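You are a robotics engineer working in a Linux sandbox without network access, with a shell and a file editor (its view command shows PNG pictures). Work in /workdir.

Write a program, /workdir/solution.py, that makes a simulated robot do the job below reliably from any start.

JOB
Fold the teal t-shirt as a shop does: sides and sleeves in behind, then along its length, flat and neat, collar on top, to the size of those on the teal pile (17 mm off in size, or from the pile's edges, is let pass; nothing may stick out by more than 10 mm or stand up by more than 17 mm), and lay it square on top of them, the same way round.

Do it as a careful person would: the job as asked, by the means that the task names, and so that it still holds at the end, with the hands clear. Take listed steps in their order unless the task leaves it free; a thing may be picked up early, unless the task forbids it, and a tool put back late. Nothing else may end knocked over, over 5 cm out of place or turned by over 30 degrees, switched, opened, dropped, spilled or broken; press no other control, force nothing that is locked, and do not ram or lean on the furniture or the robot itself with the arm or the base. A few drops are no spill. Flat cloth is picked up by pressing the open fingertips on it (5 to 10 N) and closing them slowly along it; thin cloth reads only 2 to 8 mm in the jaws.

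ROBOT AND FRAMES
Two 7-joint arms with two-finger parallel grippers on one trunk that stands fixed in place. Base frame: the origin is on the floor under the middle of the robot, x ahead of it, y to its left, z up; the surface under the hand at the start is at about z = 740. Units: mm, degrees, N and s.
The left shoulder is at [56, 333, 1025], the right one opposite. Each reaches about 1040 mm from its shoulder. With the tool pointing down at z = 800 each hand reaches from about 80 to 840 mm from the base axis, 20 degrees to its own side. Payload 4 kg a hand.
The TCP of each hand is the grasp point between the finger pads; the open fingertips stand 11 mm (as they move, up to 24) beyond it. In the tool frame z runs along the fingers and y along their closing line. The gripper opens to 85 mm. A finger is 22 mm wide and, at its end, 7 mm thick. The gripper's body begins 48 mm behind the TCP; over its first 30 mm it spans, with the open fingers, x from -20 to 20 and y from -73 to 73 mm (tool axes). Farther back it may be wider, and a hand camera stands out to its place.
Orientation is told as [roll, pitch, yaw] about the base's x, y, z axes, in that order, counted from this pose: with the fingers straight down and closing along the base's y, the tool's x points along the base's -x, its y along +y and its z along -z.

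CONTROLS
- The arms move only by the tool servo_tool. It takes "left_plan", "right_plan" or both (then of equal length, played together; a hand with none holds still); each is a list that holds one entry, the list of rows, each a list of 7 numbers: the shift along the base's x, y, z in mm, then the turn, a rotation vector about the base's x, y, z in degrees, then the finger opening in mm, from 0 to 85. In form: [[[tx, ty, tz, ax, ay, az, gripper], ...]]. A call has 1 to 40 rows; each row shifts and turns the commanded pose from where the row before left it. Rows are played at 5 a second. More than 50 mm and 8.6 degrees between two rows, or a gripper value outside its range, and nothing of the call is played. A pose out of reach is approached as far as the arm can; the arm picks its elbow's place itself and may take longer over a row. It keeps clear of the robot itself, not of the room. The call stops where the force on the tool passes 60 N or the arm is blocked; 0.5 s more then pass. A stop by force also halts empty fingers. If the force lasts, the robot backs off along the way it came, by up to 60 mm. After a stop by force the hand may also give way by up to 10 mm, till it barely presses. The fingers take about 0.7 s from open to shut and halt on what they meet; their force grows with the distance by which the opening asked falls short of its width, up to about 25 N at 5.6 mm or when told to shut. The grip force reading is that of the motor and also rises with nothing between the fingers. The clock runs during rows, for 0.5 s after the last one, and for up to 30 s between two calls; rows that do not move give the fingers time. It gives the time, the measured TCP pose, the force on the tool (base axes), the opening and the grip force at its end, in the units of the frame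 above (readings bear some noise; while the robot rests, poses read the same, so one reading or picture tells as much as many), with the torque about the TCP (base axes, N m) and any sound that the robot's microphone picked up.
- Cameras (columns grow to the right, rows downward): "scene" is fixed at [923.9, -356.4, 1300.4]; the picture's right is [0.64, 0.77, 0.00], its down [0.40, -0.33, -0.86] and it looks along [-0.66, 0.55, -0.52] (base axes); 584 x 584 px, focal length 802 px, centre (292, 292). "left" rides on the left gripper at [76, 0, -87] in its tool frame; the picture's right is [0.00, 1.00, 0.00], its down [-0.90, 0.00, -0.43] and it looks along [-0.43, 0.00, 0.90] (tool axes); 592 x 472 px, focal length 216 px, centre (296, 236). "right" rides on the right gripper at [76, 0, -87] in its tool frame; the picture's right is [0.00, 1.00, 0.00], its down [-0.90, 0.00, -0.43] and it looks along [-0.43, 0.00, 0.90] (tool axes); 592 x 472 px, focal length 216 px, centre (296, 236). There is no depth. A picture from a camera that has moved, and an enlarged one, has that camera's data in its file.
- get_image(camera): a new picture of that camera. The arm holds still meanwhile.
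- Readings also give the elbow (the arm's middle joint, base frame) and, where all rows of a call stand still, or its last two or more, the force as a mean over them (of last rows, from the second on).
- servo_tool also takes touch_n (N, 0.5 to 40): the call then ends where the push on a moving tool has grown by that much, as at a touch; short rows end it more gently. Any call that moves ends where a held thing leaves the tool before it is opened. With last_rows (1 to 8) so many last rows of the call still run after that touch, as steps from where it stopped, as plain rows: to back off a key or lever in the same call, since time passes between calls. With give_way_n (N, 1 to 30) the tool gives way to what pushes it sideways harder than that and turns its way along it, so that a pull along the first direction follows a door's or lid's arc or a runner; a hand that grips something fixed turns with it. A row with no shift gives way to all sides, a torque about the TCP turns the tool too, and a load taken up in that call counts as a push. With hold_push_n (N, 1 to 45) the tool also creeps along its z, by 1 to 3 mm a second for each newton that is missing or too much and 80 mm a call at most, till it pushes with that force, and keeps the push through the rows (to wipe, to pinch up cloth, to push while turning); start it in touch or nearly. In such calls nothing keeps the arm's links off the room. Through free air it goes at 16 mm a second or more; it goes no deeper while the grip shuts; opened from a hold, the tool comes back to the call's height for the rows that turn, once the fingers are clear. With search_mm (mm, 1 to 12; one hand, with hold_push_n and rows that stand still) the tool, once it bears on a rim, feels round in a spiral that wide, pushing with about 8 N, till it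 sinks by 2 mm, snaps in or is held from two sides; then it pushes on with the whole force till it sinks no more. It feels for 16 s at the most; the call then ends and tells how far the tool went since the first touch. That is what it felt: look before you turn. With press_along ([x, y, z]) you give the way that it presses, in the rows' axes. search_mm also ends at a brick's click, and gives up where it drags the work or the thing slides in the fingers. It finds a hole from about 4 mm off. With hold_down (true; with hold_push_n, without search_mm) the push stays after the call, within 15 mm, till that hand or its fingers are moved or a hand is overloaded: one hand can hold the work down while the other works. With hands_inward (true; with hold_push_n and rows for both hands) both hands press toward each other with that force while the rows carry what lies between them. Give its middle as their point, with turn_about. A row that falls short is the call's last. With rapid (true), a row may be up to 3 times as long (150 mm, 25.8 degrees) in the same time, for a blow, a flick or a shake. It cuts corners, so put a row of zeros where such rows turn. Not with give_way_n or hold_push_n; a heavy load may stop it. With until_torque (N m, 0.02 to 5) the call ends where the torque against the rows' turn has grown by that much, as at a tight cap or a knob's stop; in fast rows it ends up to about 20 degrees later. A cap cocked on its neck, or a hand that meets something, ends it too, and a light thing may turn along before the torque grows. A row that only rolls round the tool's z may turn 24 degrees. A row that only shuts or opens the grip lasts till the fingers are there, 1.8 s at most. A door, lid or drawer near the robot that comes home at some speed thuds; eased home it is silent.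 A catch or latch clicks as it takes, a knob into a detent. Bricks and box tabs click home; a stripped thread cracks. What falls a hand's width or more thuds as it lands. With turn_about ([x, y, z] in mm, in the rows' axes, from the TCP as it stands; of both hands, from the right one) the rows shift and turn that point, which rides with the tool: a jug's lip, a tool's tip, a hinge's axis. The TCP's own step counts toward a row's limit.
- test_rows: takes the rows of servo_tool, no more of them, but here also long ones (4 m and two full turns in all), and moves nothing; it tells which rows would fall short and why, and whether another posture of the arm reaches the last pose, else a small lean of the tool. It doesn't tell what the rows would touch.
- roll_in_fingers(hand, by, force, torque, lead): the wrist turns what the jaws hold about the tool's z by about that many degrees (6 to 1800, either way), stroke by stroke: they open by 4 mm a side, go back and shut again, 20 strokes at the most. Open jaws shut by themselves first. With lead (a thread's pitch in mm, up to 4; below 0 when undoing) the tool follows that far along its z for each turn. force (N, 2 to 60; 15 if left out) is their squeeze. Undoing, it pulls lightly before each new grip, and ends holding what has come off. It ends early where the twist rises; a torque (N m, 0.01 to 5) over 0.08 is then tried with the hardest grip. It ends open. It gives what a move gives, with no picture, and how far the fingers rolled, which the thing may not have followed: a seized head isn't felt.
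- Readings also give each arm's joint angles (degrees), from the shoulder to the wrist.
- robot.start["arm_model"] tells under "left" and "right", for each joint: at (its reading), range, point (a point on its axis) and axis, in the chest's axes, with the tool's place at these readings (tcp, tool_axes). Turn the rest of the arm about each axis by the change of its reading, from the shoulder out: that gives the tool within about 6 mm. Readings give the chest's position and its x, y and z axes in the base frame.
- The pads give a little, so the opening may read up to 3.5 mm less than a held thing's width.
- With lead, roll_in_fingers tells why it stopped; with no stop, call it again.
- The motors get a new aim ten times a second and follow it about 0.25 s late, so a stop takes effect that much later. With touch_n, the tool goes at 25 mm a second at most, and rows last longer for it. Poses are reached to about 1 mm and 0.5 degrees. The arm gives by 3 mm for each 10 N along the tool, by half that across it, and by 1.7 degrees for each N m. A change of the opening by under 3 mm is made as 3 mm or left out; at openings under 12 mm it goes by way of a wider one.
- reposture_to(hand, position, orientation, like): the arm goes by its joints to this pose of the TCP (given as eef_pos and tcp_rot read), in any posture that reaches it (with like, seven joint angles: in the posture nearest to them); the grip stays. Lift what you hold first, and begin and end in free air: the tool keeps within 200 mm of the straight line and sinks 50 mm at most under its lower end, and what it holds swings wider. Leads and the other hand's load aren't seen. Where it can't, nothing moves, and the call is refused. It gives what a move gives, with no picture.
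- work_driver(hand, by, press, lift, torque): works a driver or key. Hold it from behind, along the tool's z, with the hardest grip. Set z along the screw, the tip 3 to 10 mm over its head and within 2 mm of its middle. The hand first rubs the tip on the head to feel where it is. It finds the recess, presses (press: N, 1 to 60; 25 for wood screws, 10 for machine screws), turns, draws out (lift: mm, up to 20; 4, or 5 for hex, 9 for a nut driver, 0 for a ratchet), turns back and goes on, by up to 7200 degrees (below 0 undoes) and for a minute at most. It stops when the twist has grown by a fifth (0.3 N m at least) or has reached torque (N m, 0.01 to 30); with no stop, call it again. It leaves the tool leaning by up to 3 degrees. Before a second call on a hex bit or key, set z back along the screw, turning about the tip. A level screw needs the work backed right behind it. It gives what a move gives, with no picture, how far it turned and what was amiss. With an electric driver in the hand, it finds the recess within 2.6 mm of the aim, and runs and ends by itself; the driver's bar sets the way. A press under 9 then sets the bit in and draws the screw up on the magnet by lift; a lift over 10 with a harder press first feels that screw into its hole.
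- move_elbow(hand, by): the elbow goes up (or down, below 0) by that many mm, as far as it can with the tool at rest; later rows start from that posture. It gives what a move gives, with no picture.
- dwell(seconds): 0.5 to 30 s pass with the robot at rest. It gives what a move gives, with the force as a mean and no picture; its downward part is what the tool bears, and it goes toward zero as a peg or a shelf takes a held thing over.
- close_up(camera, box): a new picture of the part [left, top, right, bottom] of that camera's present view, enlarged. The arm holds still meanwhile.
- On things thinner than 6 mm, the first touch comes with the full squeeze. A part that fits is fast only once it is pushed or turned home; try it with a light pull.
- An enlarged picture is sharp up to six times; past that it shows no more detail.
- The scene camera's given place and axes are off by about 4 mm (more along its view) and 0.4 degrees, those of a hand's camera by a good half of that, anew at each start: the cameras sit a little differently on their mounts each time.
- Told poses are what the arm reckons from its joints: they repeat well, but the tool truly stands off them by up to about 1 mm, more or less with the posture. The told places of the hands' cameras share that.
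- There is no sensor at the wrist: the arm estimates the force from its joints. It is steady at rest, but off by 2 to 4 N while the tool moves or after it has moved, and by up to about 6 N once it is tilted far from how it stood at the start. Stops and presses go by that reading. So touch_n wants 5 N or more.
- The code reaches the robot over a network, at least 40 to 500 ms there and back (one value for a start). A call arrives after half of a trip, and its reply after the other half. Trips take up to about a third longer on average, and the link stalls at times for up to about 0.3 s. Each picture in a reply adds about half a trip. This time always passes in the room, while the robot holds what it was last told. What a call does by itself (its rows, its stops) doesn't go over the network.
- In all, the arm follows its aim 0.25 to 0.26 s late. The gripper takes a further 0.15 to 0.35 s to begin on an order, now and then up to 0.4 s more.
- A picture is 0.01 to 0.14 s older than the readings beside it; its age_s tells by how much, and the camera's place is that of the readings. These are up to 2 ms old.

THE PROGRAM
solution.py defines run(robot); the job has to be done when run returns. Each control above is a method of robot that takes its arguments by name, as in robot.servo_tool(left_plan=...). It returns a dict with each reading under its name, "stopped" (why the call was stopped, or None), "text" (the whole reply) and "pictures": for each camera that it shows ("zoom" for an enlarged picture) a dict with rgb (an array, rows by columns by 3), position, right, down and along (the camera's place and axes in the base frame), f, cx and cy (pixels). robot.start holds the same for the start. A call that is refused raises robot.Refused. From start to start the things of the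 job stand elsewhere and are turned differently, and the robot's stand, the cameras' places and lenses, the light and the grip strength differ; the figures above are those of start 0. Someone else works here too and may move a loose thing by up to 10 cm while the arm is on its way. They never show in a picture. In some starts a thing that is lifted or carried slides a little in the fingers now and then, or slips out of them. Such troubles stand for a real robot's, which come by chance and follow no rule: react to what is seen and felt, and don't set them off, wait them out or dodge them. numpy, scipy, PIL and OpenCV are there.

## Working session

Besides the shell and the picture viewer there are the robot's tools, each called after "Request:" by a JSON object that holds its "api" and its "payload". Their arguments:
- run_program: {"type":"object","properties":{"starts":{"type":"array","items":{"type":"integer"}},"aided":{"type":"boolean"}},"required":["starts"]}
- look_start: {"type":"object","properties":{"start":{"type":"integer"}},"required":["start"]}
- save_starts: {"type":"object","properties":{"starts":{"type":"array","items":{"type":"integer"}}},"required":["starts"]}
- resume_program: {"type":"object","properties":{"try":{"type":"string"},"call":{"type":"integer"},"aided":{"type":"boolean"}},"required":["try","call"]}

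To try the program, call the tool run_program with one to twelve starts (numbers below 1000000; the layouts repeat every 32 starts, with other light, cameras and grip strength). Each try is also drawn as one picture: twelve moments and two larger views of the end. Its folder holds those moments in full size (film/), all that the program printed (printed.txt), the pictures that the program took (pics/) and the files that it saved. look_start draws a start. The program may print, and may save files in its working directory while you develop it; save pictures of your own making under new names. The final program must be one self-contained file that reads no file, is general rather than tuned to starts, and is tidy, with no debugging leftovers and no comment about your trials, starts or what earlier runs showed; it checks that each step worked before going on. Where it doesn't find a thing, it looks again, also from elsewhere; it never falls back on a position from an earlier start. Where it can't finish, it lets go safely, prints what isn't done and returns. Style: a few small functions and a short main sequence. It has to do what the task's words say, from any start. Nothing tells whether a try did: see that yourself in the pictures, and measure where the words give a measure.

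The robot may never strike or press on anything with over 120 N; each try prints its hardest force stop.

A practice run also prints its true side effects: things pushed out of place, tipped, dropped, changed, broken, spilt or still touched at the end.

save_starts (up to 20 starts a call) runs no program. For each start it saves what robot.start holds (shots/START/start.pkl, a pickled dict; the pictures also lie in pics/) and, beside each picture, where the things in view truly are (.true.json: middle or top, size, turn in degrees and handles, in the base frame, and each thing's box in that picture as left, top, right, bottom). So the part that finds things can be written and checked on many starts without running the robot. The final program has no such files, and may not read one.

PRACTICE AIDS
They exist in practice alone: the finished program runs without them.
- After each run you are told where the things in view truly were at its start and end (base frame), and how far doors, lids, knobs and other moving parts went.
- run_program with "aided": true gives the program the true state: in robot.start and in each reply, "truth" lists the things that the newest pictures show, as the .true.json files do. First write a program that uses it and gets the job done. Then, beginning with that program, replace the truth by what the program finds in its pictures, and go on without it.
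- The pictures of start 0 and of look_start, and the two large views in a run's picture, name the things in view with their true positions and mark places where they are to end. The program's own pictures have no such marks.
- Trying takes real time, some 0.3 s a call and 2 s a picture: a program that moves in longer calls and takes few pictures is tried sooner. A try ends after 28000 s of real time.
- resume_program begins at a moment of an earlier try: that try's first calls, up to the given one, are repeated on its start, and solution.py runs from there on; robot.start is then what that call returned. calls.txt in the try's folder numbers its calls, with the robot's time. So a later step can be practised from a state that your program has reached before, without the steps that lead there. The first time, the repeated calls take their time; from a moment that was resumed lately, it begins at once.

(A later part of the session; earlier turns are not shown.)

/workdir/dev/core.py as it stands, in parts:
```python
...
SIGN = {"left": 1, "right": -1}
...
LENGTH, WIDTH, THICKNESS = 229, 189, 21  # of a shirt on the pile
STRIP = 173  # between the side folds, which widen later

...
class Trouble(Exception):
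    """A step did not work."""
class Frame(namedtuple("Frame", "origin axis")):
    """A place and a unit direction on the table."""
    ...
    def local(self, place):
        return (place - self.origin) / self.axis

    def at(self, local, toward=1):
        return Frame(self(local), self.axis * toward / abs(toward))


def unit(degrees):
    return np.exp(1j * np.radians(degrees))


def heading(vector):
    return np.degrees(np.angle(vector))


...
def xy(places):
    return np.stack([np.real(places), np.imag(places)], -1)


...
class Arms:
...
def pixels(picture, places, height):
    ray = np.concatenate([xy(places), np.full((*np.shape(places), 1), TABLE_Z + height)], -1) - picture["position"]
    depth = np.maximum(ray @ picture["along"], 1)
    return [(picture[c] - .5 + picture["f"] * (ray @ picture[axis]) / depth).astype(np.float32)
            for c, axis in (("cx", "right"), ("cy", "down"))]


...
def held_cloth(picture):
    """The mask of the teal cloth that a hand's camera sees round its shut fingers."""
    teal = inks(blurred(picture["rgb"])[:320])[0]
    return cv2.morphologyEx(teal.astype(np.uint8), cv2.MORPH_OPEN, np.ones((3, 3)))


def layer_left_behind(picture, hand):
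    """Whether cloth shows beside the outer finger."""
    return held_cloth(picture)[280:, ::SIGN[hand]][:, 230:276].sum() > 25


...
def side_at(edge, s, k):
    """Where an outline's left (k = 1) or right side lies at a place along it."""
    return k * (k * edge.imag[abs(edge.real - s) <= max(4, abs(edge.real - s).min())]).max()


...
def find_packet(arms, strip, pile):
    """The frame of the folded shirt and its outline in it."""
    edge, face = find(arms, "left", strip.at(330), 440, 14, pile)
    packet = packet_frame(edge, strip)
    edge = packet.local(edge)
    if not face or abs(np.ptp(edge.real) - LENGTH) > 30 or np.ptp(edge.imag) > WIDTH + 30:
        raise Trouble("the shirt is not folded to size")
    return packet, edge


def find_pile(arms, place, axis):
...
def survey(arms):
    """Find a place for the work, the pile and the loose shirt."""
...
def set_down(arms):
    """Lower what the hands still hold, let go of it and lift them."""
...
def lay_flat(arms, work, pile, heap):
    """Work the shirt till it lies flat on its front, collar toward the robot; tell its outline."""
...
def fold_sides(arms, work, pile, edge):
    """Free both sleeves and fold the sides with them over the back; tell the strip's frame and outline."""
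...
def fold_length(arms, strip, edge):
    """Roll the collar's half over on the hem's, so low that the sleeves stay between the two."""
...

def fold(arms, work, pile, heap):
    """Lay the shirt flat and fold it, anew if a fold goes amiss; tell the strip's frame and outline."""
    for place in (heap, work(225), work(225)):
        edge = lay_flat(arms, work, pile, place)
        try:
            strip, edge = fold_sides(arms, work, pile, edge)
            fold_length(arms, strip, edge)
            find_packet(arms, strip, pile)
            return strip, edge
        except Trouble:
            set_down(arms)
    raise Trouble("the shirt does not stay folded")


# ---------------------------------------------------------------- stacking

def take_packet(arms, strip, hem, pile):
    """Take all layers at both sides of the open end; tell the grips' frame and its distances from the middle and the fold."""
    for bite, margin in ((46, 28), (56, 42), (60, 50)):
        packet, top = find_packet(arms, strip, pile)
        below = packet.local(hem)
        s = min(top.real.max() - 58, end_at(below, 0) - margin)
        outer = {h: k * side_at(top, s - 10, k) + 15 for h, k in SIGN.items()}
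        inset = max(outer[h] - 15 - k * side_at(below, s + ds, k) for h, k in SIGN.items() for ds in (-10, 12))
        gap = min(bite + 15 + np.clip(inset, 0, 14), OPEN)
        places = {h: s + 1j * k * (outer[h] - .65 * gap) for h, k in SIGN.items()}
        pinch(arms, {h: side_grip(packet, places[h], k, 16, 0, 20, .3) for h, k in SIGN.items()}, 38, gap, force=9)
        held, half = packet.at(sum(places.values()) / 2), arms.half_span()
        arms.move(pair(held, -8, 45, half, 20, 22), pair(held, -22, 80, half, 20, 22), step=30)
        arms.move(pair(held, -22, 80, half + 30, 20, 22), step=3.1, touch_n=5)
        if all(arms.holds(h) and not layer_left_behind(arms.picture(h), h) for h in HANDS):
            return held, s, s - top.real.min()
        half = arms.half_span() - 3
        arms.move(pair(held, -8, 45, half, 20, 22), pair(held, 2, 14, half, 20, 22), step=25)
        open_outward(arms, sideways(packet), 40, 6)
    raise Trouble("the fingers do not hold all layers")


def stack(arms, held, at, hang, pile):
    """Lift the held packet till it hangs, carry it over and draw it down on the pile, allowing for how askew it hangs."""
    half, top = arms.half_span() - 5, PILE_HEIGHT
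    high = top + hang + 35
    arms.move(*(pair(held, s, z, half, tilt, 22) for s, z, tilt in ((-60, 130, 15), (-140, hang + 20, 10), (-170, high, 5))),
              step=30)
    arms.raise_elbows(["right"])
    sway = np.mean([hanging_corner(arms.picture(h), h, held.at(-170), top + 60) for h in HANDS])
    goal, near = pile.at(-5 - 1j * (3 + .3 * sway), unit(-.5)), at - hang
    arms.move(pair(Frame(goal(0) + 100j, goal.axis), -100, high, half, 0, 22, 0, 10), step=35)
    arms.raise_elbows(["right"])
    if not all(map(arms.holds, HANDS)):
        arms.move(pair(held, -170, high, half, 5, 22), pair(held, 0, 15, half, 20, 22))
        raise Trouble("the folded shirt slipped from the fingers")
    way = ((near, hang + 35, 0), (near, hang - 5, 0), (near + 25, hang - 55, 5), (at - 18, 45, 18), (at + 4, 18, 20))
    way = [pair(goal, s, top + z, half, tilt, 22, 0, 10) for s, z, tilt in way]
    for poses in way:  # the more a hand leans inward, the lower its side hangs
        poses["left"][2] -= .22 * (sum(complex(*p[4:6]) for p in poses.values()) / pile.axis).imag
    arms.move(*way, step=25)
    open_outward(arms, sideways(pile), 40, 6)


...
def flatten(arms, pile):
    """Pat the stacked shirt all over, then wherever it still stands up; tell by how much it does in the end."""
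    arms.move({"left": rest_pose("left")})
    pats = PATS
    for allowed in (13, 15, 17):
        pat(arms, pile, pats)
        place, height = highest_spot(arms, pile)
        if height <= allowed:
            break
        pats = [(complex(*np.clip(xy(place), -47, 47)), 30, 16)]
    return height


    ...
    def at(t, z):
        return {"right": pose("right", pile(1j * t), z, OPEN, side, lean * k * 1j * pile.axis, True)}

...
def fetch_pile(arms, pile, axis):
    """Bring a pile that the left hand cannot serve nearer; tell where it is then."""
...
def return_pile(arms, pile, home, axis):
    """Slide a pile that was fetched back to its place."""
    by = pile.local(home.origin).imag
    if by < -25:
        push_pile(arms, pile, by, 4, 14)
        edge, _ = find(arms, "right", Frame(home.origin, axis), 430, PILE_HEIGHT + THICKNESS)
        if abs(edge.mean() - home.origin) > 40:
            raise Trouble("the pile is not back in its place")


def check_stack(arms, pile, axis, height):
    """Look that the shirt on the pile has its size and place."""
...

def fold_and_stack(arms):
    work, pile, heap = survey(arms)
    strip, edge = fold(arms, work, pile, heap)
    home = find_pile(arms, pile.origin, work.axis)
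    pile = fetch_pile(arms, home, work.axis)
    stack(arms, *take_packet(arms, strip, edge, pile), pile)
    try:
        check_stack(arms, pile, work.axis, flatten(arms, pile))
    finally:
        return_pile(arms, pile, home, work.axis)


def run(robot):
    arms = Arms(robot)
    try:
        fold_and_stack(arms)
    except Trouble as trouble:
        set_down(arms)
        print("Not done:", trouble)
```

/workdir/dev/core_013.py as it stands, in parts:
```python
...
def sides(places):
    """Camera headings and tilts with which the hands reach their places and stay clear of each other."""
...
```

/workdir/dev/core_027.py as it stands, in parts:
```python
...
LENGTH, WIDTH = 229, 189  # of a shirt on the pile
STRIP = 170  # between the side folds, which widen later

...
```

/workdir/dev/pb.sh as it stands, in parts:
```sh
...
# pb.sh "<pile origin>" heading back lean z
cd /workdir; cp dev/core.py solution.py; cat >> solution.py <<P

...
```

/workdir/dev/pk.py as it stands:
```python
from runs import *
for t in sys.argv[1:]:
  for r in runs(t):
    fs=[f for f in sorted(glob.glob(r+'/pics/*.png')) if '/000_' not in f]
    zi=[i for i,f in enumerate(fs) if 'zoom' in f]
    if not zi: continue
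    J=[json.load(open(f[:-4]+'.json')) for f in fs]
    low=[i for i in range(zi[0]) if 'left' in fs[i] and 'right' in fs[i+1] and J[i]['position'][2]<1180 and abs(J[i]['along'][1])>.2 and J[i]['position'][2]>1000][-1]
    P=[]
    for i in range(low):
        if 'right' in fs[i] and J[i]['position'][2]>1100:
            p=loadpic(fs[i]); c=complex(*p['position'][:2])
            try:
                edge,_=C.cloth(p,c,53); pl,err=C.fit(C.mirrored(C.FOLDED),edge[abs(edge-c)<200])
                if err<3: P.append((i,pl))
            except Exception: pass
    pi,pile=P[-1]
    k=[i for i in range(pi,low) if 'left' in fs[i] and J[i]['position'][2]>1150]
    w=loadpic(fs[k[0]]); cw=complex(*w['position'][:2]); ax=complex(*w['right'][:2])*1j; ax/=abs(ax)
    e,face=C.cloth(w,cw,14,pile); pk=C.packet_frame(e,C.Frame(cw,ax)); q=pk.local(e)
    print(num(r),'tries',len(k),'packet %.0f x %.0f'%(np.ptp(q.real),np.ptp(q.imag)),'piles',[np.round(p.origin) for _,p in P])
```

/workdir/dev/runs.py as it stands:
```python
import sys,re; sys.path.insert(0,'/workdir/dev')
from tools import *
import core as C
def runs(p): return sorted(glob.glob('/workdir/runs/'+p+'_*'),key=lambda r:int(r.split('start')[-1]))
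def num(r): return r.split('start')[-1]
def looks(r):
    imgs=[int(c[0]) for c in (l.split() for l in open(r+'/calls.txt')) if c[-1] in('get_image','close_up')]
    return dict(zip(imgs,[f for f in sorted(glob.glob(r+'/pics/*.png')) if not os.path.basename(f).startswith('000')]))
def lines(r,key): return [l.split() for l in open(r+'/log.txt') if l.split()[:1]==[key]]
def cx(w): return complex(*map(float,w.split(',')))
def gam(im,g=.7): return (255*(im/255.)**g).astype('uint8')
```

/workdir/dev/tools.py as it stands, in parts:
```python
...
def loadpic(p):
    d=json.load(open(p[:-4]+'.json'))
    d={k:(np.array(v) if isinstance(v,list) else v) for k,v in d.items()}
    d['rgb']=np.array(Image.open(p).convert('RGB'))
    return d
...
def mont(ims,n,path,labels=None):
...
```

```bash
cd /workdir; python3 - <<'E'
s=open('dev/core.py').read()
def rep(a,b):
    global s
    assert s.count(a)==1,(a,s.count(a)); s=s.replace(a,b)
rep("STRIP = 173","STRIP = 170")
rep('''    """Whether cloth shows beside the outer finger."""
    return held_cloth(picture)[280:, ::SIGN[hand]][:, 230:276].sum() > 25''',
'''    """Whether cloth shows beside the outer finger, all along it."""
    beside = held_cloth(picture)[266:296, ::SIGN[hand]][:, 225:282]
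    return (beside[:, :-1] > beside[:, 1:]).any(1).mean() > .65''')
rep('''    if not face or abs(np.ptp(edge.real) - LENGTH) > 30 or np.ptp(edge.imag) > WIDTH + 30:
        raise Trouble("the shirt is not folded to size")
''','''    sides = np.array([[k * side_at(edge, s, k) for s in range(-90, 71, 4)] for k in (1, -1)])
    if not face or abs(np.ptp(edge.real) - LENGTH) > 30 or abs(np.ptp(edge.imag) - WIDTH) > 30:
        raise Trouble("the shirt is not folded to size")
    if (sides.max(1) - np.median(sides, 1)).max() > 13:
        raise Trouble("a sleeve sticks out")
''')
a=s.index('def fold(arms, work, pile, heap):'); b=s.index('# ---------------------------------------------------------------- stacking')
s=s[:a]+s[b:]
rep("s + 1j * k * (outer[h] - .65 * gap)","s + 1j * k * max(outer[h] - .65 * gap, 51)")
rep('''    goal, near = pile.at(-5 - 1j * (3 + .3 * sway), unit(-.5)), at - hang
''','''    fold, collar = -85 - 1j * (1 + .39 * sway + .13 * heading(pile.axis)), 55 - 1j * (2.5 + .19 * sway)
    goal, near = pile.at(fold, collar - fold).at(78), at - hang
''')
rep('''    for allowed in (13, 15, 17):''','''    for allowed in (15, 16, 17):''')
rep('''        pats = [(complex(*np.clip(xy(place), -47, 47)), 30, 16)]''','''        aside = 47 if height > 18 else 28  # a pat near a side may slide the pile
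        pats = [(complex(np.clip(place.real, -47, 47), np.clip(place.imag, -aside, aside)), 30, 16)]''')
rep('''    by = pile.local(home.origin).imag''','''    by = pile.local(home).imag''')
rep('''Frame(home.origin, axis), 430''','''Frame(home, axis), 430''')
rep('''abs(edge.mean() - home.origin)''','''abs(edge.mean() - home)''')
a=s.index('def fold_and_stack(arms):'); b=s.index('def run(robot):')
s=s[:a]+'''# ---------------------------------------------------------------- the job

def fold_and_take(arms, work, pile, heap):
    """Fold the shirt and take it up, anew if that goes amiss; tell the hold, the pile and where the pile belongs."""
    fetched = 0
    for place in (heap, work(225), work(225)):
        edge = lay_flat(arms, work, pile, place)
        try:
            strip, edge = fold_sides(arms, work, pile, edge)
            fold_length(arms, strip, edge)
            found = find_pile(arms, pile.origin, work.axis)
            pile = fetch_pile(arms, found, work.axis)
            fetched += pile.origin - found.origin
            return take_packet(arms, strip, edge, pile), pile, pile.origin - fetched
        except Trouble as trouble:
            set_down(arms)
            last = trouble
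    raise last


def fold_and_stack(arms):
    work, pile, heap = survey(arms)
    hold, pile, home = fold_and_take(arms, work, pile, heap)
    stack(arms, *hold, pile)
    try:
        check_stack(arms, pile, work.axis, flatten(arms, pile))
    finally:
        return_pile(arms, pile, home, work.axis)


'''+s[b:]
open('dev/core.py','w').write(s)
E
cp dev/core.py solution.py; diff dev/core_040.py dev/core.py; cd dev; for n in 035_start100 036_start114 036_start116 035_start108; do echo $n; python3 fake.py ../runs/$n; done; python3 - <<'E'
from runs import *
for f,h in (('033_start20/pics/097_right.png','right'),('040_start124/pics/101_left.png','left'),('040_start124/pics/119_left.png','left'),('032_start0/pics/098_left.png','left')): print(f,C.layer_left_behind(loadpic('../runs/'+f),h))
E
```

```text
22c22
< STRIP = 173  # between the side folds, which widen later
---
> STRIP = 170  # between the side folds, which widen later
326,327c326,328
<     """Whether cloth shows beside the outer finger."""
<     return held_cloth(picture)[280:, ::SIGN[hand]][:, 230:276].sum() > 25
---
>     """Whether cloth shows beside the outer finger, all along it."""
>     beside = held_cloth(picture)[266:296, ::SIGN[hand]][:, 225:282]
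>     return (beside[:, :-1] > beside[:, 1:]).any(1).mean() > .65
471c472,473
<     if not face or abs(np.ptp(edge.real) - LENGTH) > 30 or np.ptp(edge.imag) > WIDTH + 30:
---
>     sides = np.array([[k * side_at(edge, s, k) for s in range(-90, 71, 4)] for k in (1, -1)])
>     if not face or abs(np.ptp(edge.real) - LENGTH) > 30 or abs(np.ptp(edge.imag) - WIDTH) > 30:
472a475,476
>     if (sides.max(1) - np.median(sides, 1)).max() > 13:
>         raise Trouble("a sleeve sticks out")
813,826d816
< def fold(arms, work, pile, heap):
<     """Lay the shirt flat and fold it, anew if a fold goes amiss; tell the strip's frame and outline."""
<     for place in (heap, work(225), work(225)):
<         edge = lay_flat(arms, work, pile, place)
<         try:
<             strip, edge = fold_sides(arms, work, pile, edge)
<             fold_length(arms, strip, edge)
<             find_packet(arms, strip, pile)
<             return strip, edge
<         except Trouble:
<             set_down(arms)
<     raise Trouble("the shirt does not stay folded")
< 
< 
838c828
<         places = {h: s + 1j * k * (outer[h] - .65 * gap) for h, k in SIGN.items()}
---
>         places = {h: s + 1j * k * max(outer[h] - .65 * gap, 51) for h, k in SIGN.items()}
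859c849,850
<     goal, near = pile.at(-5 - 1j * (3 + .3 * sway), unit(-.5)), at - hang
---
>     fold, collar = -85 - 1j * (1 + .39 * sway + .13 * heading(pile.axis)), 55 - 1j * (2.5 + .19 * sway)
>     goal, near = pile.at(fold, collar - fold).at(78), at - hang
886c877
<     for allowed in (13, 15, 17):
---
>     for allowed in (15, 16, 17):
891c882,883
<         pats = [(complex(*np.clip(xy(place), -47, 47)), 30, 16)]
---
>         aside = 47 if height > 18 else 28  # a pat near a side may slide the pile
>         pats = [(complex(np.clip(place.real, -47, 47), np.clip(place.imag, -aside, aside)), 30, 16)]
919c911
<     by = pile.local(home.origin).imag
---
>     by = pile.local(home).imag
922,923c914,915
<         edge, _ = find(arms, "right", Frame(home.origin, axis), 430, PILE_HEIGHT + THICKNESS)
<         if abs(edge.mean() - home.origin) > 40:
---
>         edge, _ = find(arms, "right", Frame(home, axis), 430, PILE_HEIGHT + THICKNESS)
>         if abs(edge.mean() - home) > 40:
937a930,949
> # ---------------------------------------------------------------- the job
> 
> def fold_and_take(arms, work, pile, heap):
>     """Fold the shirt and take it up, anew if that goes amiss; tell the hold, the pile and where the pile belongs."""
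>     fetched = 0
>     for place in (heap, work(225), work(225)):
>         edge = lay_flat(arms, work, pile, place)
>         try:
>             strip, edge = fold_sides(arms, work, pile, edge)
>             fold_length(arms, strip, edge)
>             found = find_pile(arms, pile.origin, work.axis)
>             pile = fetch_pile(arms, found, work.axis)
>             fetched += pile.origin - found.origin
>             return take_packet(arms, strip, edge, pile), pile, pile.origin - fetched
>         except Trouble as trouble:
>             set_down(arms)
>             last = trouble
>     raise last
> 
> 
940,943c952,953
<     strip, edge = fold(arms, work, pile, heap)
<     home = find_pile(arms, pile.origin, work.axis)
<     pile = fetch_pile(arms, home, work.axis)
<     stack(arms, *take_packet(arms, strip, edge, pile), pile)
---
>     hold, pile, home = fold_and_take(arms, work, pile, heap)
>     stack(arms, *hold, pile)
035_start100
036_start114
Not done: the pile is not back in its place
036_start116
035_start108
Not done: the shirt is not square on the pile: its edges are [  5. -10.  17.   3.] mm off
033_start20/pics/097_right.png True
040_start124/pics/101_left.png False
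040_start124/pics/119_left.png False
032_start0/pics/098_left.png True
```

```bash
cd /workdir; cp dev/core.py dev/core_041.py; cmp dev/core.py solution.py
```

```text
(no output)
```

Request:
{"api": "run_program", "payload": {"starts": [136,137,138,139,140,141,142,143,144,145,146,147], "aided": false}}

```text
start 136: the program ran to its end; ended at 289 s after 124 calls; force stops 0; side effects: none; picture: runs/041_start136/film.png
truly, at the start (base frame, mm): teal t-shirt middle [631.0, -62.0, 764.0], its own corners (two of the hem, then the upper outer ends) [[619.0, -33.0, 741.0], [611.0, -57.0, 741.0], [662.0, -106.0, 741.0], [548.0, -59.0, 747.0]], the middle of its top edge [691.0, -52.0, 750.0], 23% lying open; folded teal t-shirt middle [592.0, -384.0, 792.0], turned -95.0 degrees; folded teal t-shirt middle [598.0, -382.0, 771.0], turned -94.0 degrees; folded teal t-shirt middle [592.0, -390.0, 750.0], turned -97.0 degrees
truly, at the end (base frame, mm): teal t-shirt middle [589.0, -384.0, 814.0], its own corners (two of the hem, then the upper outer ends) [[675.0, -367.0, 810.0], [649.0, -433.0, 813.0], [607.0, -359.0, 827.0], [570.0, -379.0, 820.0]], the middle of its top edge [709.0, -391.0, 801.0], 28% lying open; folded teal t-shirt middle [593.0, -384.0, 792.0], turned -95.0 degrees; folded teal t-shirt middle [598.0, -382.0, 771.0], turned -94.0 degrees; folded teal t-shirt middle [592.0, -390.0, 750.0], turned -97.0 degrees

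start 137: the program ran to its end; ended at 272 s after 125 calls; force stops 0; side effects: none; picture: runs/041_start137/film.png
truly, at the start (base frame, mm): teal t-shirt middle [480.0, 50.0, 764.0], its own corners (two of the hem, then the upper outer ends) [[476.0, 80.0, 741.0], [462.0, 59.0, 741.0], [499.0, -1.0, 741.0], [401.0, 73.0, 747.0]], the middle of its top edge [541.0, 44.0, 750.0], 23% lying open; folded teal t-shirt middle [545.0, -399.0, 792.0], turned -85.0 degrees; folded teal t-shirt middle [551.0, -389.0, 771.0], turned -83.0 degrees; folded teal t-shirt middle [547.0, -397.0, 750.0], turned -86.0 degrees
truly, at the end (base frame, mm): teal t-shirt middle [536.0, -400.0, 814.0], its own corners (two of the hem, then the upper outer ends) [[611.0, -363.0, 812.0], [623.0, -416.0, 814.0], [557.0, -347.0, 825.0], [512.0, -384.0, 816.0]], the middle of its top edge [650.0, -400.0, 804.0], 28% lying open; folded teal t-shirt middle [545.0, -399.0, 792.0], turned -85.0 degrees; folded teal t-shirt middle [552.0, -389.0, 771.0], turned -83.0 degrees; folded teal t-shirt middle [547.0, -397.0, 750.0], turned -86.0 degrees

start 138: the program ran to its end; ended at 303 s after 123 calls; force stops 0; side effects: none; picture: runs/041_start138/film.png
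truly, at the start (base frame, mm): teal t-shirt middle [616.0, 77.0, 764.0], its own corners (two of the hem, then the upper outer ends) [[607.0, 106.0, 741.0], [596.0, 83.0, 741.0], [641.0, 28.0, 741.0], [534.0, 89.0, 747.0]], the middle of its top edge [676.0, 79.0, 750.0], 23% lying open; folded teal t-shirt middle [642.0, -292.0, 792.0], turned -59.0 degrees; folded teal t-shirt middle [643.0, -290.0, 771.0], turned -58.0 degrees; folded teal t-shirt middle [642.0, -298.0, 750.0], turned -61.0 degrees
truly, at the end (base frame, mm): teal t-shirt middle [634.0, -297.0, 814.0], its own corners (two of the hem, then the upper outer ends) [[692.0, -237.0, 817.0], [712.0, -277.0, 811.0], [640.0, -240.0, 827.0], [618.0, -296.0, 816.0]], the middle of its top edge [730.0, -233.0, 804.0], 28% lying open; folded teal t-shirt middle [643.0, -292.0, 792.0], turned -59.0 degrees; folded teal t-shirt middle [644.0, -290.0, 771.0], turned -58.0 degrees; folded teal t-shirt middle [642.0, -298.0, 750.0], turned -61.0 degrees

start 139: the program ran to its end; ended at 276 s after 124 calls; force stops 0; side effects: none; picture: runs/041_start139/film.png
truly, at the start (base frame, mm): teal t-shirt middle [610.0, -33.0, 764.0], its own corners (two of the hem, then the upper outer ends) [[598.0, -4.0, 741.0], [589.0, -28.0, 741.0], [639.0, -79.0, 741.0], [527.0, -27.0, 747.0]], the middle of its top edge [670.0, -25.0, 750.0], 24% lying open; folded teal t-shirt middle [631.0, -308.0, 792.0], turned -109.0 degrees; folded teal t-shirt middle [636.0, -307.0, 771.0], turned -108.0 degrees; folded teal t-shirt middle [629.0, -309.0, 750.0], turned -110.0 degrees
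truly, at the end (base frame, mm): teal t-shirt middle [617.0, -279.0, 813.0], its own corners (two of the hem, then the upper outer ends) [[698.0, -308.0, 804.0], [571.0, -153.0, 769.0], [671.0, -277.0, 823.0], [619.0, -304.0, 816.0]], the middle of its top edge [734.0, -317.0, 804.0], 29% lying open; folded teal t-shirt middle [631.0, -310.0, 792.0], turned -108.0 degrees; folded teal t-shirt middle [636.0, -309.0, 771.0], turned -107.0 degrees; folded teal t-shirt middle [629.0, -310.0, 750.0], turned -110.0 degrees
Not done: the shirt is not square on the pile: its edges are [  2.  20.  24. -10.] mm off

start 140: the program ran to its end; ended at 350 s after 140 calls; force stops 0; side effects: none; picture: runs/041_start140/film.png
truly, at the start (base frame, mm): teal t-shirt middle [501.0, -271.0, 764.0], its own corners (two of the hem, then the upper outer ends) [[498.0, -241.0, 741.0], [483.0, -261.0, 741.0], [517.0, -323.0, 741.0], [423.0, -244.0, 747.0]], the middle of its top edge [561.0, -280.0, 750.0], 24% lying open; folded teal t-shirt middle [561.0, -654.0, 792.0], turned -59.0 degrees; folded teal t-shirt middle [562.0, -651.0, 771.0], turned -58.0 degrees; folded teal t-shirt middle [561.0, -660.0, 750.0], turned -61.0 degrees
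truly, at the end (base frame, mm): teal t-shirt middle [556.0, -659.0, 813.0], its own corners (two of the hem, then the upper outer ends) [[604.0, -596.0, 813.0], [631.0, -636.0, 811.0], [544.0, -613.0, 821.0], [556.0, -650.0, 807.0]], the middle of its top edge [659.0, -602.0, 804.0], 30% lying open; folded teal t-shirt middle [561.0, -656.0, 792.0], turned -57.0 degrees; folded teal t-shirt middle [565.0, -657.0, 771.0], turned -56.0 degrees; folded teal t-shirt middle [564.0, -663.0, 750.0], turned -57.0 degrees

start 141: the program ran to its end; ended at 310 s after 124 calls; force stops 0; side effects: none; picture: runs/041_start141/film.png
truly, at the start (base frame, mm): teal t-shirt middle [537.0, -34.0, 764.0], its own corners (two of the hem, then the upper outer ends) [[531.0, -4.0, 741.0], [518.0, -26.0, 741.0], [559.0, -84.0, 741.0], [457.0, -15.0, 747.0]], the middle of its top edge [598.0, -36.0, 750.0], 23% lying open; folded teal t-shirt middle [498.0, -289.0, 792.0], turned -89.0 degrees; folded teal t-shirt middle [505.0, -283.0, 771.0], turned -88.0 degrees; folded teal t-shirt middle [498.0, -291.0, 750.0], turned -91.0 degrees
truly, at the end (base frame, mm): teal t-shirt middle [490.0, -292.0, 814.0], its own corners (two of the hem, then the upper outer ends) [[579.0, -258.0, 809.0], [560.0, -331.0, 811.0], [509.0, -295.0, 813.0], [457.0, -276.0, 819.0]], the middle of its top edge [608.0, -293.0, 804.0], 29% lying open; folded teal t-shirt middle [498.0, -289.0, 792.0], turned -89.0 degrees; folded teal t-shirt middle [506.0, -283.0, 771.0], turned -88.0 degrees; folded teal t-shirt middle [498.0, -291.0, 750.0], turned -91.0 degrees
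Not done: the shirt is not square on the pile: its edges are [-0. -4. -4. 10.] mm off

start 142: the program ran to its end; ended at 272 s after 124 calls; force stops 0; side effects: none; picture: runs/041_start142/film.png
truly, at the start (base frame, mm): teal t-shirt middle [549.0, -19.0, 764.0], its own corners (two of the hem, then the upper outer ends) [[553.0, 11.0, 741.0], [534.0, -5.0, 741.0], [553.0, -74.0, 741.0], [480.0, 25.0, 747.0]], the middle of its top edge [606.0, -42.0, 750.0], 23% lying open; folded teal t-shirt middle [581.0, -393.0, 792.0], turned -94.0 degrees; folded teal t-shirt middle [586.0, -390.0, 771.0], turned -92.0 degrees; folded teal t-shirt middle [580.0, -398.0, 750.0], turned -95.0 degrees
truly, at the end (base frame, mm): teal t-shirt middle [568.0, -394.0, 814.0], its own corners (two of the hem, then the upper outer ends) [[646.0, -373.0, 812.0], [650.0, -438.0, 811.0], [572.0, -367.0, 822.0], [548.0, -383.0, 807.0]], the middle of its top edge [682.0, -414.0, 804.0], 28% lying open; folded teal t-shirt middle [581.0, -393.0, 792.0], turned -94.0 degrees; folded teal t-shirt middle [586.0, -390.0, 771.0], turned -92.0 degrees; folded teal t-shirt middle [580.0, -398.0, 750.0], turned -95.0 degrees

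start 143: the program ran to its end; ended at 284 s after 125 calls; force stops 0; side effects: none; picture: runs/041_start143/film.png
truly, at the start (base frame, mm): teal t-shirt middle [556.0, 79.0, 764.0], its own corners (two of the hem, then the upper outer ends) [[561.0, 109.0, 741.0], [541.0, 93.0, 741.0], [557.0, 24.0, 741.0], [488.0, 126.0, 747.0]], the middle of its top edge [611.0, 54.0, 750.0], 23% lying open; folded teal t-shirt middle [575.0, -151.0, 792.0], turned -104.0 degrees; folded teal t-shirt middle [581.0, -153.0, 771.0], turned -103.0 degrees; folded teal t-shirt middle [574.0, -156.0, 750.0], turned -106.0 degrees
truly, at the end (base frame, mm): teal t-shirt middle [565.0, -150.0, 814.0], its own corners (two of the hem, then the upper outer ends) [[656.0, -145.0, 811.0], [627.0, -190.0, 810.0], [583.0, -126.0, 817.0], [533.0, -137.0, 817.0]], the middle of its top edge [677.0, -179.0, 804.0], 28% lying open; folded teal t-shirt middle [576.0, -151.0, 792.0], turned -104.0 degrees; folded teal t-shirt middle [581.0, -153.0, 771.0], turned -103.0 degrees; folded teal t-shirt middle [574.0, -156.0, 750.0], turned -106.0 degrees

start 144: the program ran to its end; ended at 286 s after 129 calls; force stops 0; side effects: none; picture: runs/041_start144/film.png
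truly, at the start (base frame, mm): teal t-shirt middle [523.0, 24.0, 764.0], its own corners (two of the hem, then the upper outer ends) [[504.0, 48.0, 741.0], [502.0, 23.0, 741.0], [564.0, -12.0, 741.0], [442.0, 5.0, 747.0]], the middle of its top edge [578.0, 49.0, 750.0], 24% lying open; folded teal t-shirt middle [490.0, -246.0, 792.0], turned -61.0 degrees; folded teal t-shirt middle [492.0, -244.0, 771.0], turned -60.0 degrees; folded teal t-shirt middle [491.0, -252.0, 750.0], turned -63.0 degrees
truly, at the end (base frame, mm): teal t-shirt middle [478.0, -258.0, 814.0], its own corners (two of the hem, then the upper outer ends) [[535.0, -196.0, 810.0], [559.0, -244.0, 809.0], [477.0, -209.0, 820.0], [465.0, -263.0, 816.0]], the middle of its top edge [582.0, -205.0, 804.0], 29% lying open; folded teal t-shirt middle [491.0, -246.0, 792.0], turned -62.0 degrees; folded teal t-shirt middle [492.0, -244.0, 771.0], turned -60.0 degrees; folded teal t-shirt middle [491.0, -252.0, 750.0], turned -63.0 degrees

start 145: the program ran to its end; ended at 300 s after 125 calls; force stops 0; side effects: none; picture: runs/041_start145/film.png
truly, at the start (base frame, mm): teal t-shirt middle [422.0, -47.0, 764.0], its own corners (two of the hem, then the upper outer ends) [[421.0, -16.0, 741.0], [405.0, -36.0, 741.0], [436.0, -99.0, 741.0], [346.0, -16.0, 747.0]], the middle of its top edge [482.0, -58.0, 750.0], 23% lying open; folded teal t-shirt middle [388.0, -338.0, 792.0], turned -100.0 degrees; folded teal t-shirt middle [394.0, -341.0, 771.0], turned -98.0 degrees; folded teal t-shirt middle [387.0, -346.0, 750.0], turned -101.0 degrees
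truly, at the end (base frame, mm): teal t-shirt middle [382.0, -334.0, 814.0], its own corners (two of the hem, then the upper outer ends) [[486.0, -326.0, 809.0], [458.0, -388.0, 811.0], [392.0, -320.0, 822.0], [346.0, -325.0, 818.0]], the middle of its top edge [496.0, -344.0, 809.0], 27% lying open; folded teal t-shirt middle [388.0, -338.0, 792.0], turned -100.0 degrees; folded teal t-shirt middle [394.0, -341.0, 771.0], turned -98.0 degrees; folded teal t-shirt middle [387.0, -346.0, 750.0], turned -101.0 degrees

start 146: the program ran to its end; ended at 346 s after 135 calls; force stops 0; side effects: none; picture: runs/041_start146/film.png
truly, at the start (base frame, mm): teal t-shirt middle [573.0, -210.0, 764.0], its own corners (two of the hem, then the upper outer ends) [[561.0, -181.0, 741.0], [552.0, -205.0, 741.0], [603.0, -255.0, 741.0], [490.0, -205.0, 747.0]], the middle of its top edge [633.0, -201.0, 750.0], 23% lying open; folded teal t-shirt middle [635.0, -624.0, 792.0], turned -89.0 degrees; folded teal t-shirt middle [642.0, -617.0, 771.0], turned -88.0 degrees; folded teal t-shirt middle [635.0, -626.0, 750.0], turned -90.0 degrees
truly, at the end (base frame, mm): teal t-shirt middle [622.0, -629.0, 814.0], its own corners (two of the hem, then the upper outer ends) [[706.0, -603.0, 816.0], [706.0, -651.0, 812.0], [595.0, -636.0, 807.0], [601.0, -583.0, 811.0]], the middle of its top edge [742.0, -634.0, 804.0], 30% lying open; folded teal t-shirt middle [637.0, -623.0, 792.0], turned -89.0 degrees; folded teal t-shirt middle [645.0, -623.0, 771.0], turned -88.0 degrees; folded teal t-shirt middle [640.0, -628.0, 750.0], turned -89.0 degrees
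Not done: the shirt is not square on the pile: its edges are [-1.  1.  1. 17.] mm off

start 147: the program ran to its end; ended at 319 s after 125 calls; force stops 0; side effects: none; picture: runs/041_start147/film.png
truly, at the start (base frame, mm): teal t-shirt middle [655.0, 86.0, 764.0], its own corners (two of the hem, then the upper outer ends) [[660.0, 116.0, 741.0], [640.0, 100.0, 741.0], [656.0, 31.0, 741.0], [588.0, 133.0, 747.0]], the middle of its top edge [710.0, 61.0, 750.0], 23% lying open; folded teal t-shirt middle [683.0, -206.0, 792.0], turned -77.0 degrees; folded teal t-shirt middle [689.0, -196.0, 771.0], turned -76.0 degrees; folded teal t-shirt middle [685.0, -203.0, 750.0], turned -79.0 degrees
truly, at the end (base frame, mm): teal t-shirt middle [671.0, -210.0, 815.0], its own corners (two of the hem, then the upper outer ends) [[725.0, -158.0, 809.0], [762.0, -231.0, 809.0], [695.0, -143.0, 823.0], [665.0, -232.0, 817.0]], the middle of its top edge [782.0, -186.0, 804.0], 27% lying open; folded teal t-shirt middle [684.0, -207.0, 792.0], turned -78.0 degrees; folded teal t-shirt middle [689.0, -196.0, 771.0], turned -76.0 degrees; folded teal t-shirt middle [685.0, -203.0, 750.0], turned -79.0 degrees
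```

```bash
cd /workdir/dev; python3 judge.py 041 "136:593,-384,-95 137:545,-399,-85 138:643,-292,-59 139:631,-310,-108 140:561,-656,-57 141:498,-289,-89 142:581,-393,-94 143:576,-151,-104 144:491,-246,-62 145:388,-338,-100 146:637,-623,-89 147:684,-207,-78"; python3 sw2.py 041 | cut -d' ' -f2,4-; python3 pk.py 041 | cut -c1-40
```

```text
136 size 227x187 s -102..125 L/R 91/92 92/92 88/95 max 92/95 up 11 at 3,15 zooms 2
137 size 225x183 s -113..112 L/R 86/92 88/90 90/92 max 91/92 up 14 at 8,48 zooms 2
138 size 227x185 s -116..112 L/R 89/92 91/87 89/89 max 92/93 up 13 at 19,39 zooms 2
139 size 247x200 s -135..112 L/R 117/79 106/81 96/81 max 117/82 up 12 at 9,44 zooms 2
140 size 229x200 s -111..118 L/R 87/101 95/100 97/95 max 98/102 up 36 at -72,72 zooms 2
141 size 223x195 s -110..113 L/R 86/93 87/100 85/106 max 89/106 up 7 at -23,8 zooms 2
142 size 229x191 s -116..112 L/R 85/96 92/96 88/92 max 94/97 up 13 at -1,25 zooms 2
143 size 226x191 s -111..115 L/R 88/93 90/94 83/97 max 92/99 up 9 at -72,72 zooms 2
144 size 226x190 s -119..108 L/R 82/97 87/97 89/95 max 90/99 up 9 at 1,28 zooms 2
145 size 219x188 s -101..118 L/R 89/88 95/91 94/88 max 97/91 up 9 at -16,22 zooms 2
146 size 229x207 s -117..112 L/R 88/108 95/112 92/99 max 95/113 up 9 at -34,42 zooms 2
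147 size 225x182 s -113..112 L/R 79/90 88/93 86/84 max 89/93 up 7 at 19,48 zooms 2
136 corners 92 -90 sway +1.0 | 90/89 90/91 89/92 | mid +0.3 -0.0 -1.8 | max 92/93 s -105..118
137 corners 84 -93 sway -4.5 | 87/92 86/90 87/94 | mid -2.3 -2.2 -3.4 | max 88/94 s -109..112
138 corners 93 -83 sway +5.0 | 86/94 88/87 88/90 | mid -4.0 +0.5 -1.0 | max 89/94 s -111..113
139 corners 126 -70 sway +28.0 | 116/79 103/84 92/86 | mid +18.1 +9.7 +3.2 | max 116/87 s -131..114
140 corners 105 -95 sway +5.0 | 89/97 94/98 96/95 | mid -4.0 -2.2 +0.5 | max 97/100 s -109..115
141 corners 85 -91 sway -3.0 | 86/89 88/97 89/104 | mid -1.6 -4.7 -7.5 | max 90/104 s -107..112
142 corners 84 -92 sway -4.0 | 83/96 88/96 89/93 | mid -6.6 -4.0 -2.3 | max 90/96 s -114..113
143 corners 92 -83 sway +4.5 | 88/89 90/93 89/94 | mid -0.4 -1.4 -2.5 | max 92/95 s -109..113
144 corners 95 -86 sway +4.5 | 83/95 86/97 87/96 | mid -6.0 -5.7 -4.6 | max 88/99 s -115..108
145 corners 83 -91 sway -4.0 | 91/85 95/88 92/89 | mid +3.0 +3.5 +1.5 | max 97/90 s -103..111
146 corners 90 -97 sway -3.5 | 87/104 95/109 91/97 | mid -8.7 -7.1 -2.9 | max 95/110 s -113..112
147 corners 93 -70 sway +11.5 | 80/88 86/93 88/86 | mid -4.4 -3.8 +0.9 | max 89/93 s -110..110
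0.53 -1.4 6.6
0.31 -1.5 4.4
0.19 -1.7 2.8
136 tries 1 packet 222 x 182 piles [np.c
137 tries 1 packet 223 x 180 piles [np.c
138 tries 1 packet 218 x 176 piles [np.c
139 tries 1 packet 227 x 183 piles [np.c
140 tries 1 packet 226 x 189 piles [np.c
141 tries 1 packet 219 x 182 piles [np.c
142 tries 1 packet 224 x 183 piles [np.c
143 tries 1 packet 222 x 183 piles [np.c
144 tries 1 packet 225 x 186 piles [np.c
145 tries 1 packet 218 x 183 piles [np.c
146 tries 1 packet 224 x 197 piles [np.c
147 tries 1 packet 223 x 176 piles [np.c
```

View /tmp/o.jpg

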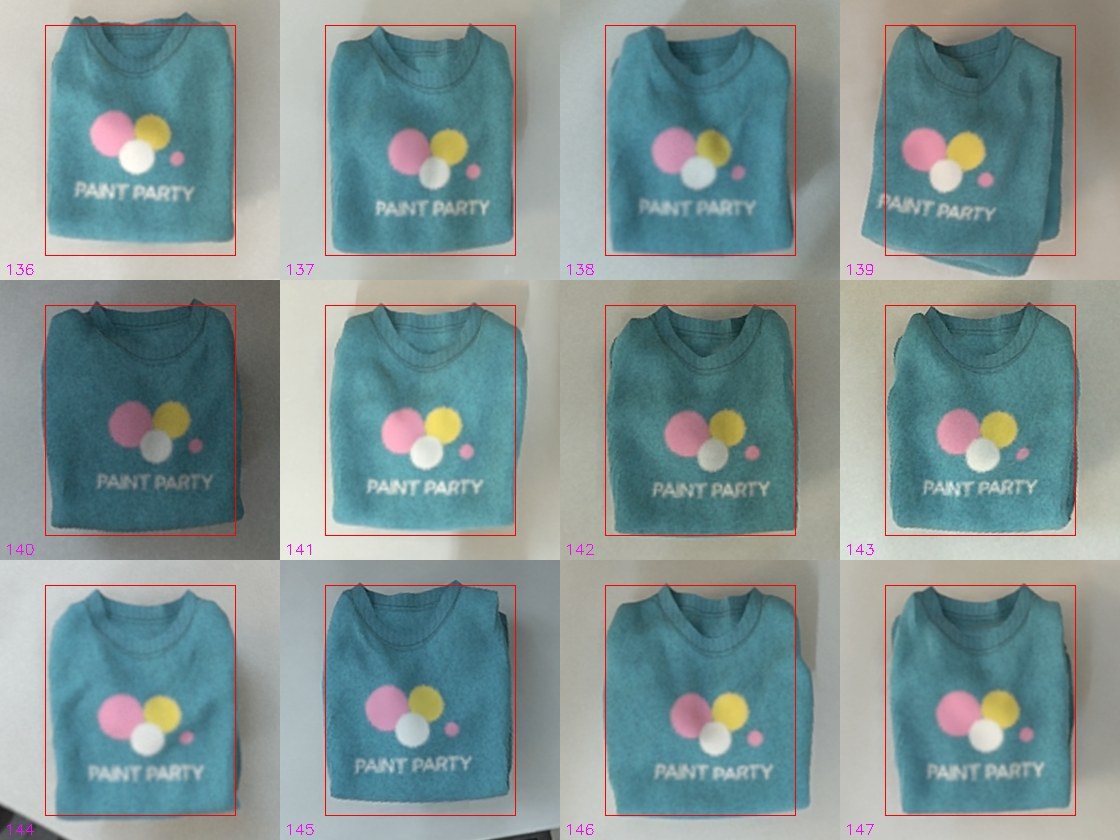

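```bash
cd /workdir/dev; python3 - <<'E'
from runs import *
out=[];lab=[]
for n in ('139','146'):
    r='../runs/041_start'+n
    fs=[f for f in sorted(glob.glob(r+'/pics/*.png')) if '/000_' not in f]; J=[json.load(open(f[:-4]+'.json')) for f in fs]
    held=[i for i in range(len(fs)) if J[i]['position'][2]<1000 and abs(J[i]['right'][2])>.2]
    L=[i for i in range(held[0]) if 'left' in fs[i]]
    for i,R in ((L[-2],250),(L[-1],150)):
        p=loadpic(fs[i]); c=complex(*p['position'][:2]); ax=complex(*p['right'][:2])*1j; fr=C.Frame(c,ax/abs(ax))
        k=np.linspace(R,-R,500); out.append(cv2.resize(gam(cv2.remap(p['rgb'],*C.pixels(p,fr(k[:,None]+1j*k),10),cv2.INTER_CUBIC),.75),(250,250),interpolation=cv2.INTER_AREA)); lab.append(n+' '+fs[i][-13:-4])
    for i in range(held[0],held[0]+4):
        p=loadpic(fs[i]); h='left' if 'left' in fs[i] else 'right'
        m=C.held_cloth(p)[266:296, ::C.SIGN[h]][:, 225:282]; 
        out.append(np.ascontiguousarray(gam(p['rgb'],.6)[140:390,171:421])); lab.append(n+' '+fs[i][-13:-4]+' %d'%(m[:, :-1]>m[:, 1:]).any(1).sum())
mont(out,6,'/tmp/o.jpg',lab)
E
```

```text
(no output)
```

View /tmp/o.jpg

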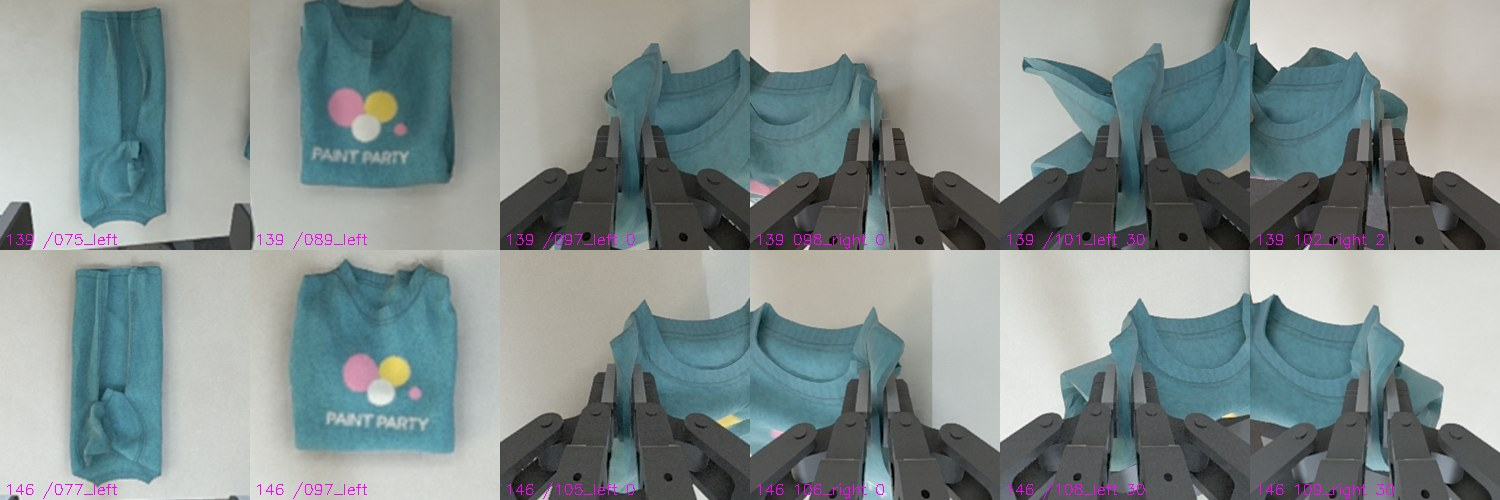

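```bash
cd /workdir/dev; cat > hg.py <<'E'
from runs import *
R=[]
for t in sys.argv[1:]:
  for r in runs(t):
    fs=[f for f in sorted(glob.glob(r+'/pics/*.png')) if '/000_' not in f]; J=[json.load(open(f[:-4]+'.json')) for f in fs]
    for i,f in enumerate(fs):
        if 1000<J[i]['position'][2]<1180 and abs(J[i]['right'][2])>.2 and 'zoom' not in f and i>5:
            h='left' if 'left' in f else 'right'; p=loadpic(f); m=C.held_cloth(p)[:, ::C.SIGN[h]]
            if m[250:310,300:380].mean()<.2: continue
            R.append((int(m[150:235,180:248].sum()),t,num(r),h,np.ascontiguousarray(gam(p['rgb'],.6)[120:370, ::C.SIGN[h]][:,150:400])))
R.sort(key=lambda r:-r[0]); print(len(R),[r[:4] for r in R[:10]])
out=[r[4] for r in R[:6]]; lab=[str(r[:4]) for r in R[:6]]
for im in out: cv2.rectangle(im,(30,30),(98,115),(255,0,0),1)
for n in ('139','136','137','138','142','143'):
    r='../runs/041_start'+n
    f=[f for f in sorted(glob.glob(r+'/pics/*right.png')) if json.load(open(f[:-4]+'.json'))['position'][2]<1000][0]
    out.append(cv2.resize(gam(loadpic(f)['rgb'],.6)[180:330,221:371],(250,250),interpolation=cv2.INTER_CUBIC)); lab.append(n)
mont(out,6,'/tmp/o.jpg',lab)
E
python3 hg.py 034 035 036 040 041
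```

```text
116 [(907, '041', '139', 'left'), (0, '034', '19', 'left'), (0, '034', '19', 'right'), (0, '034', '32', 'left'), (0, '034', '32', 'right'), (0, '034', '34', 'left'), (0, '034', '34', 'right'), (0, '034', '39', 'left'), (0, '034', '39', 'right'), (0, '034', '40', 'left')]
```

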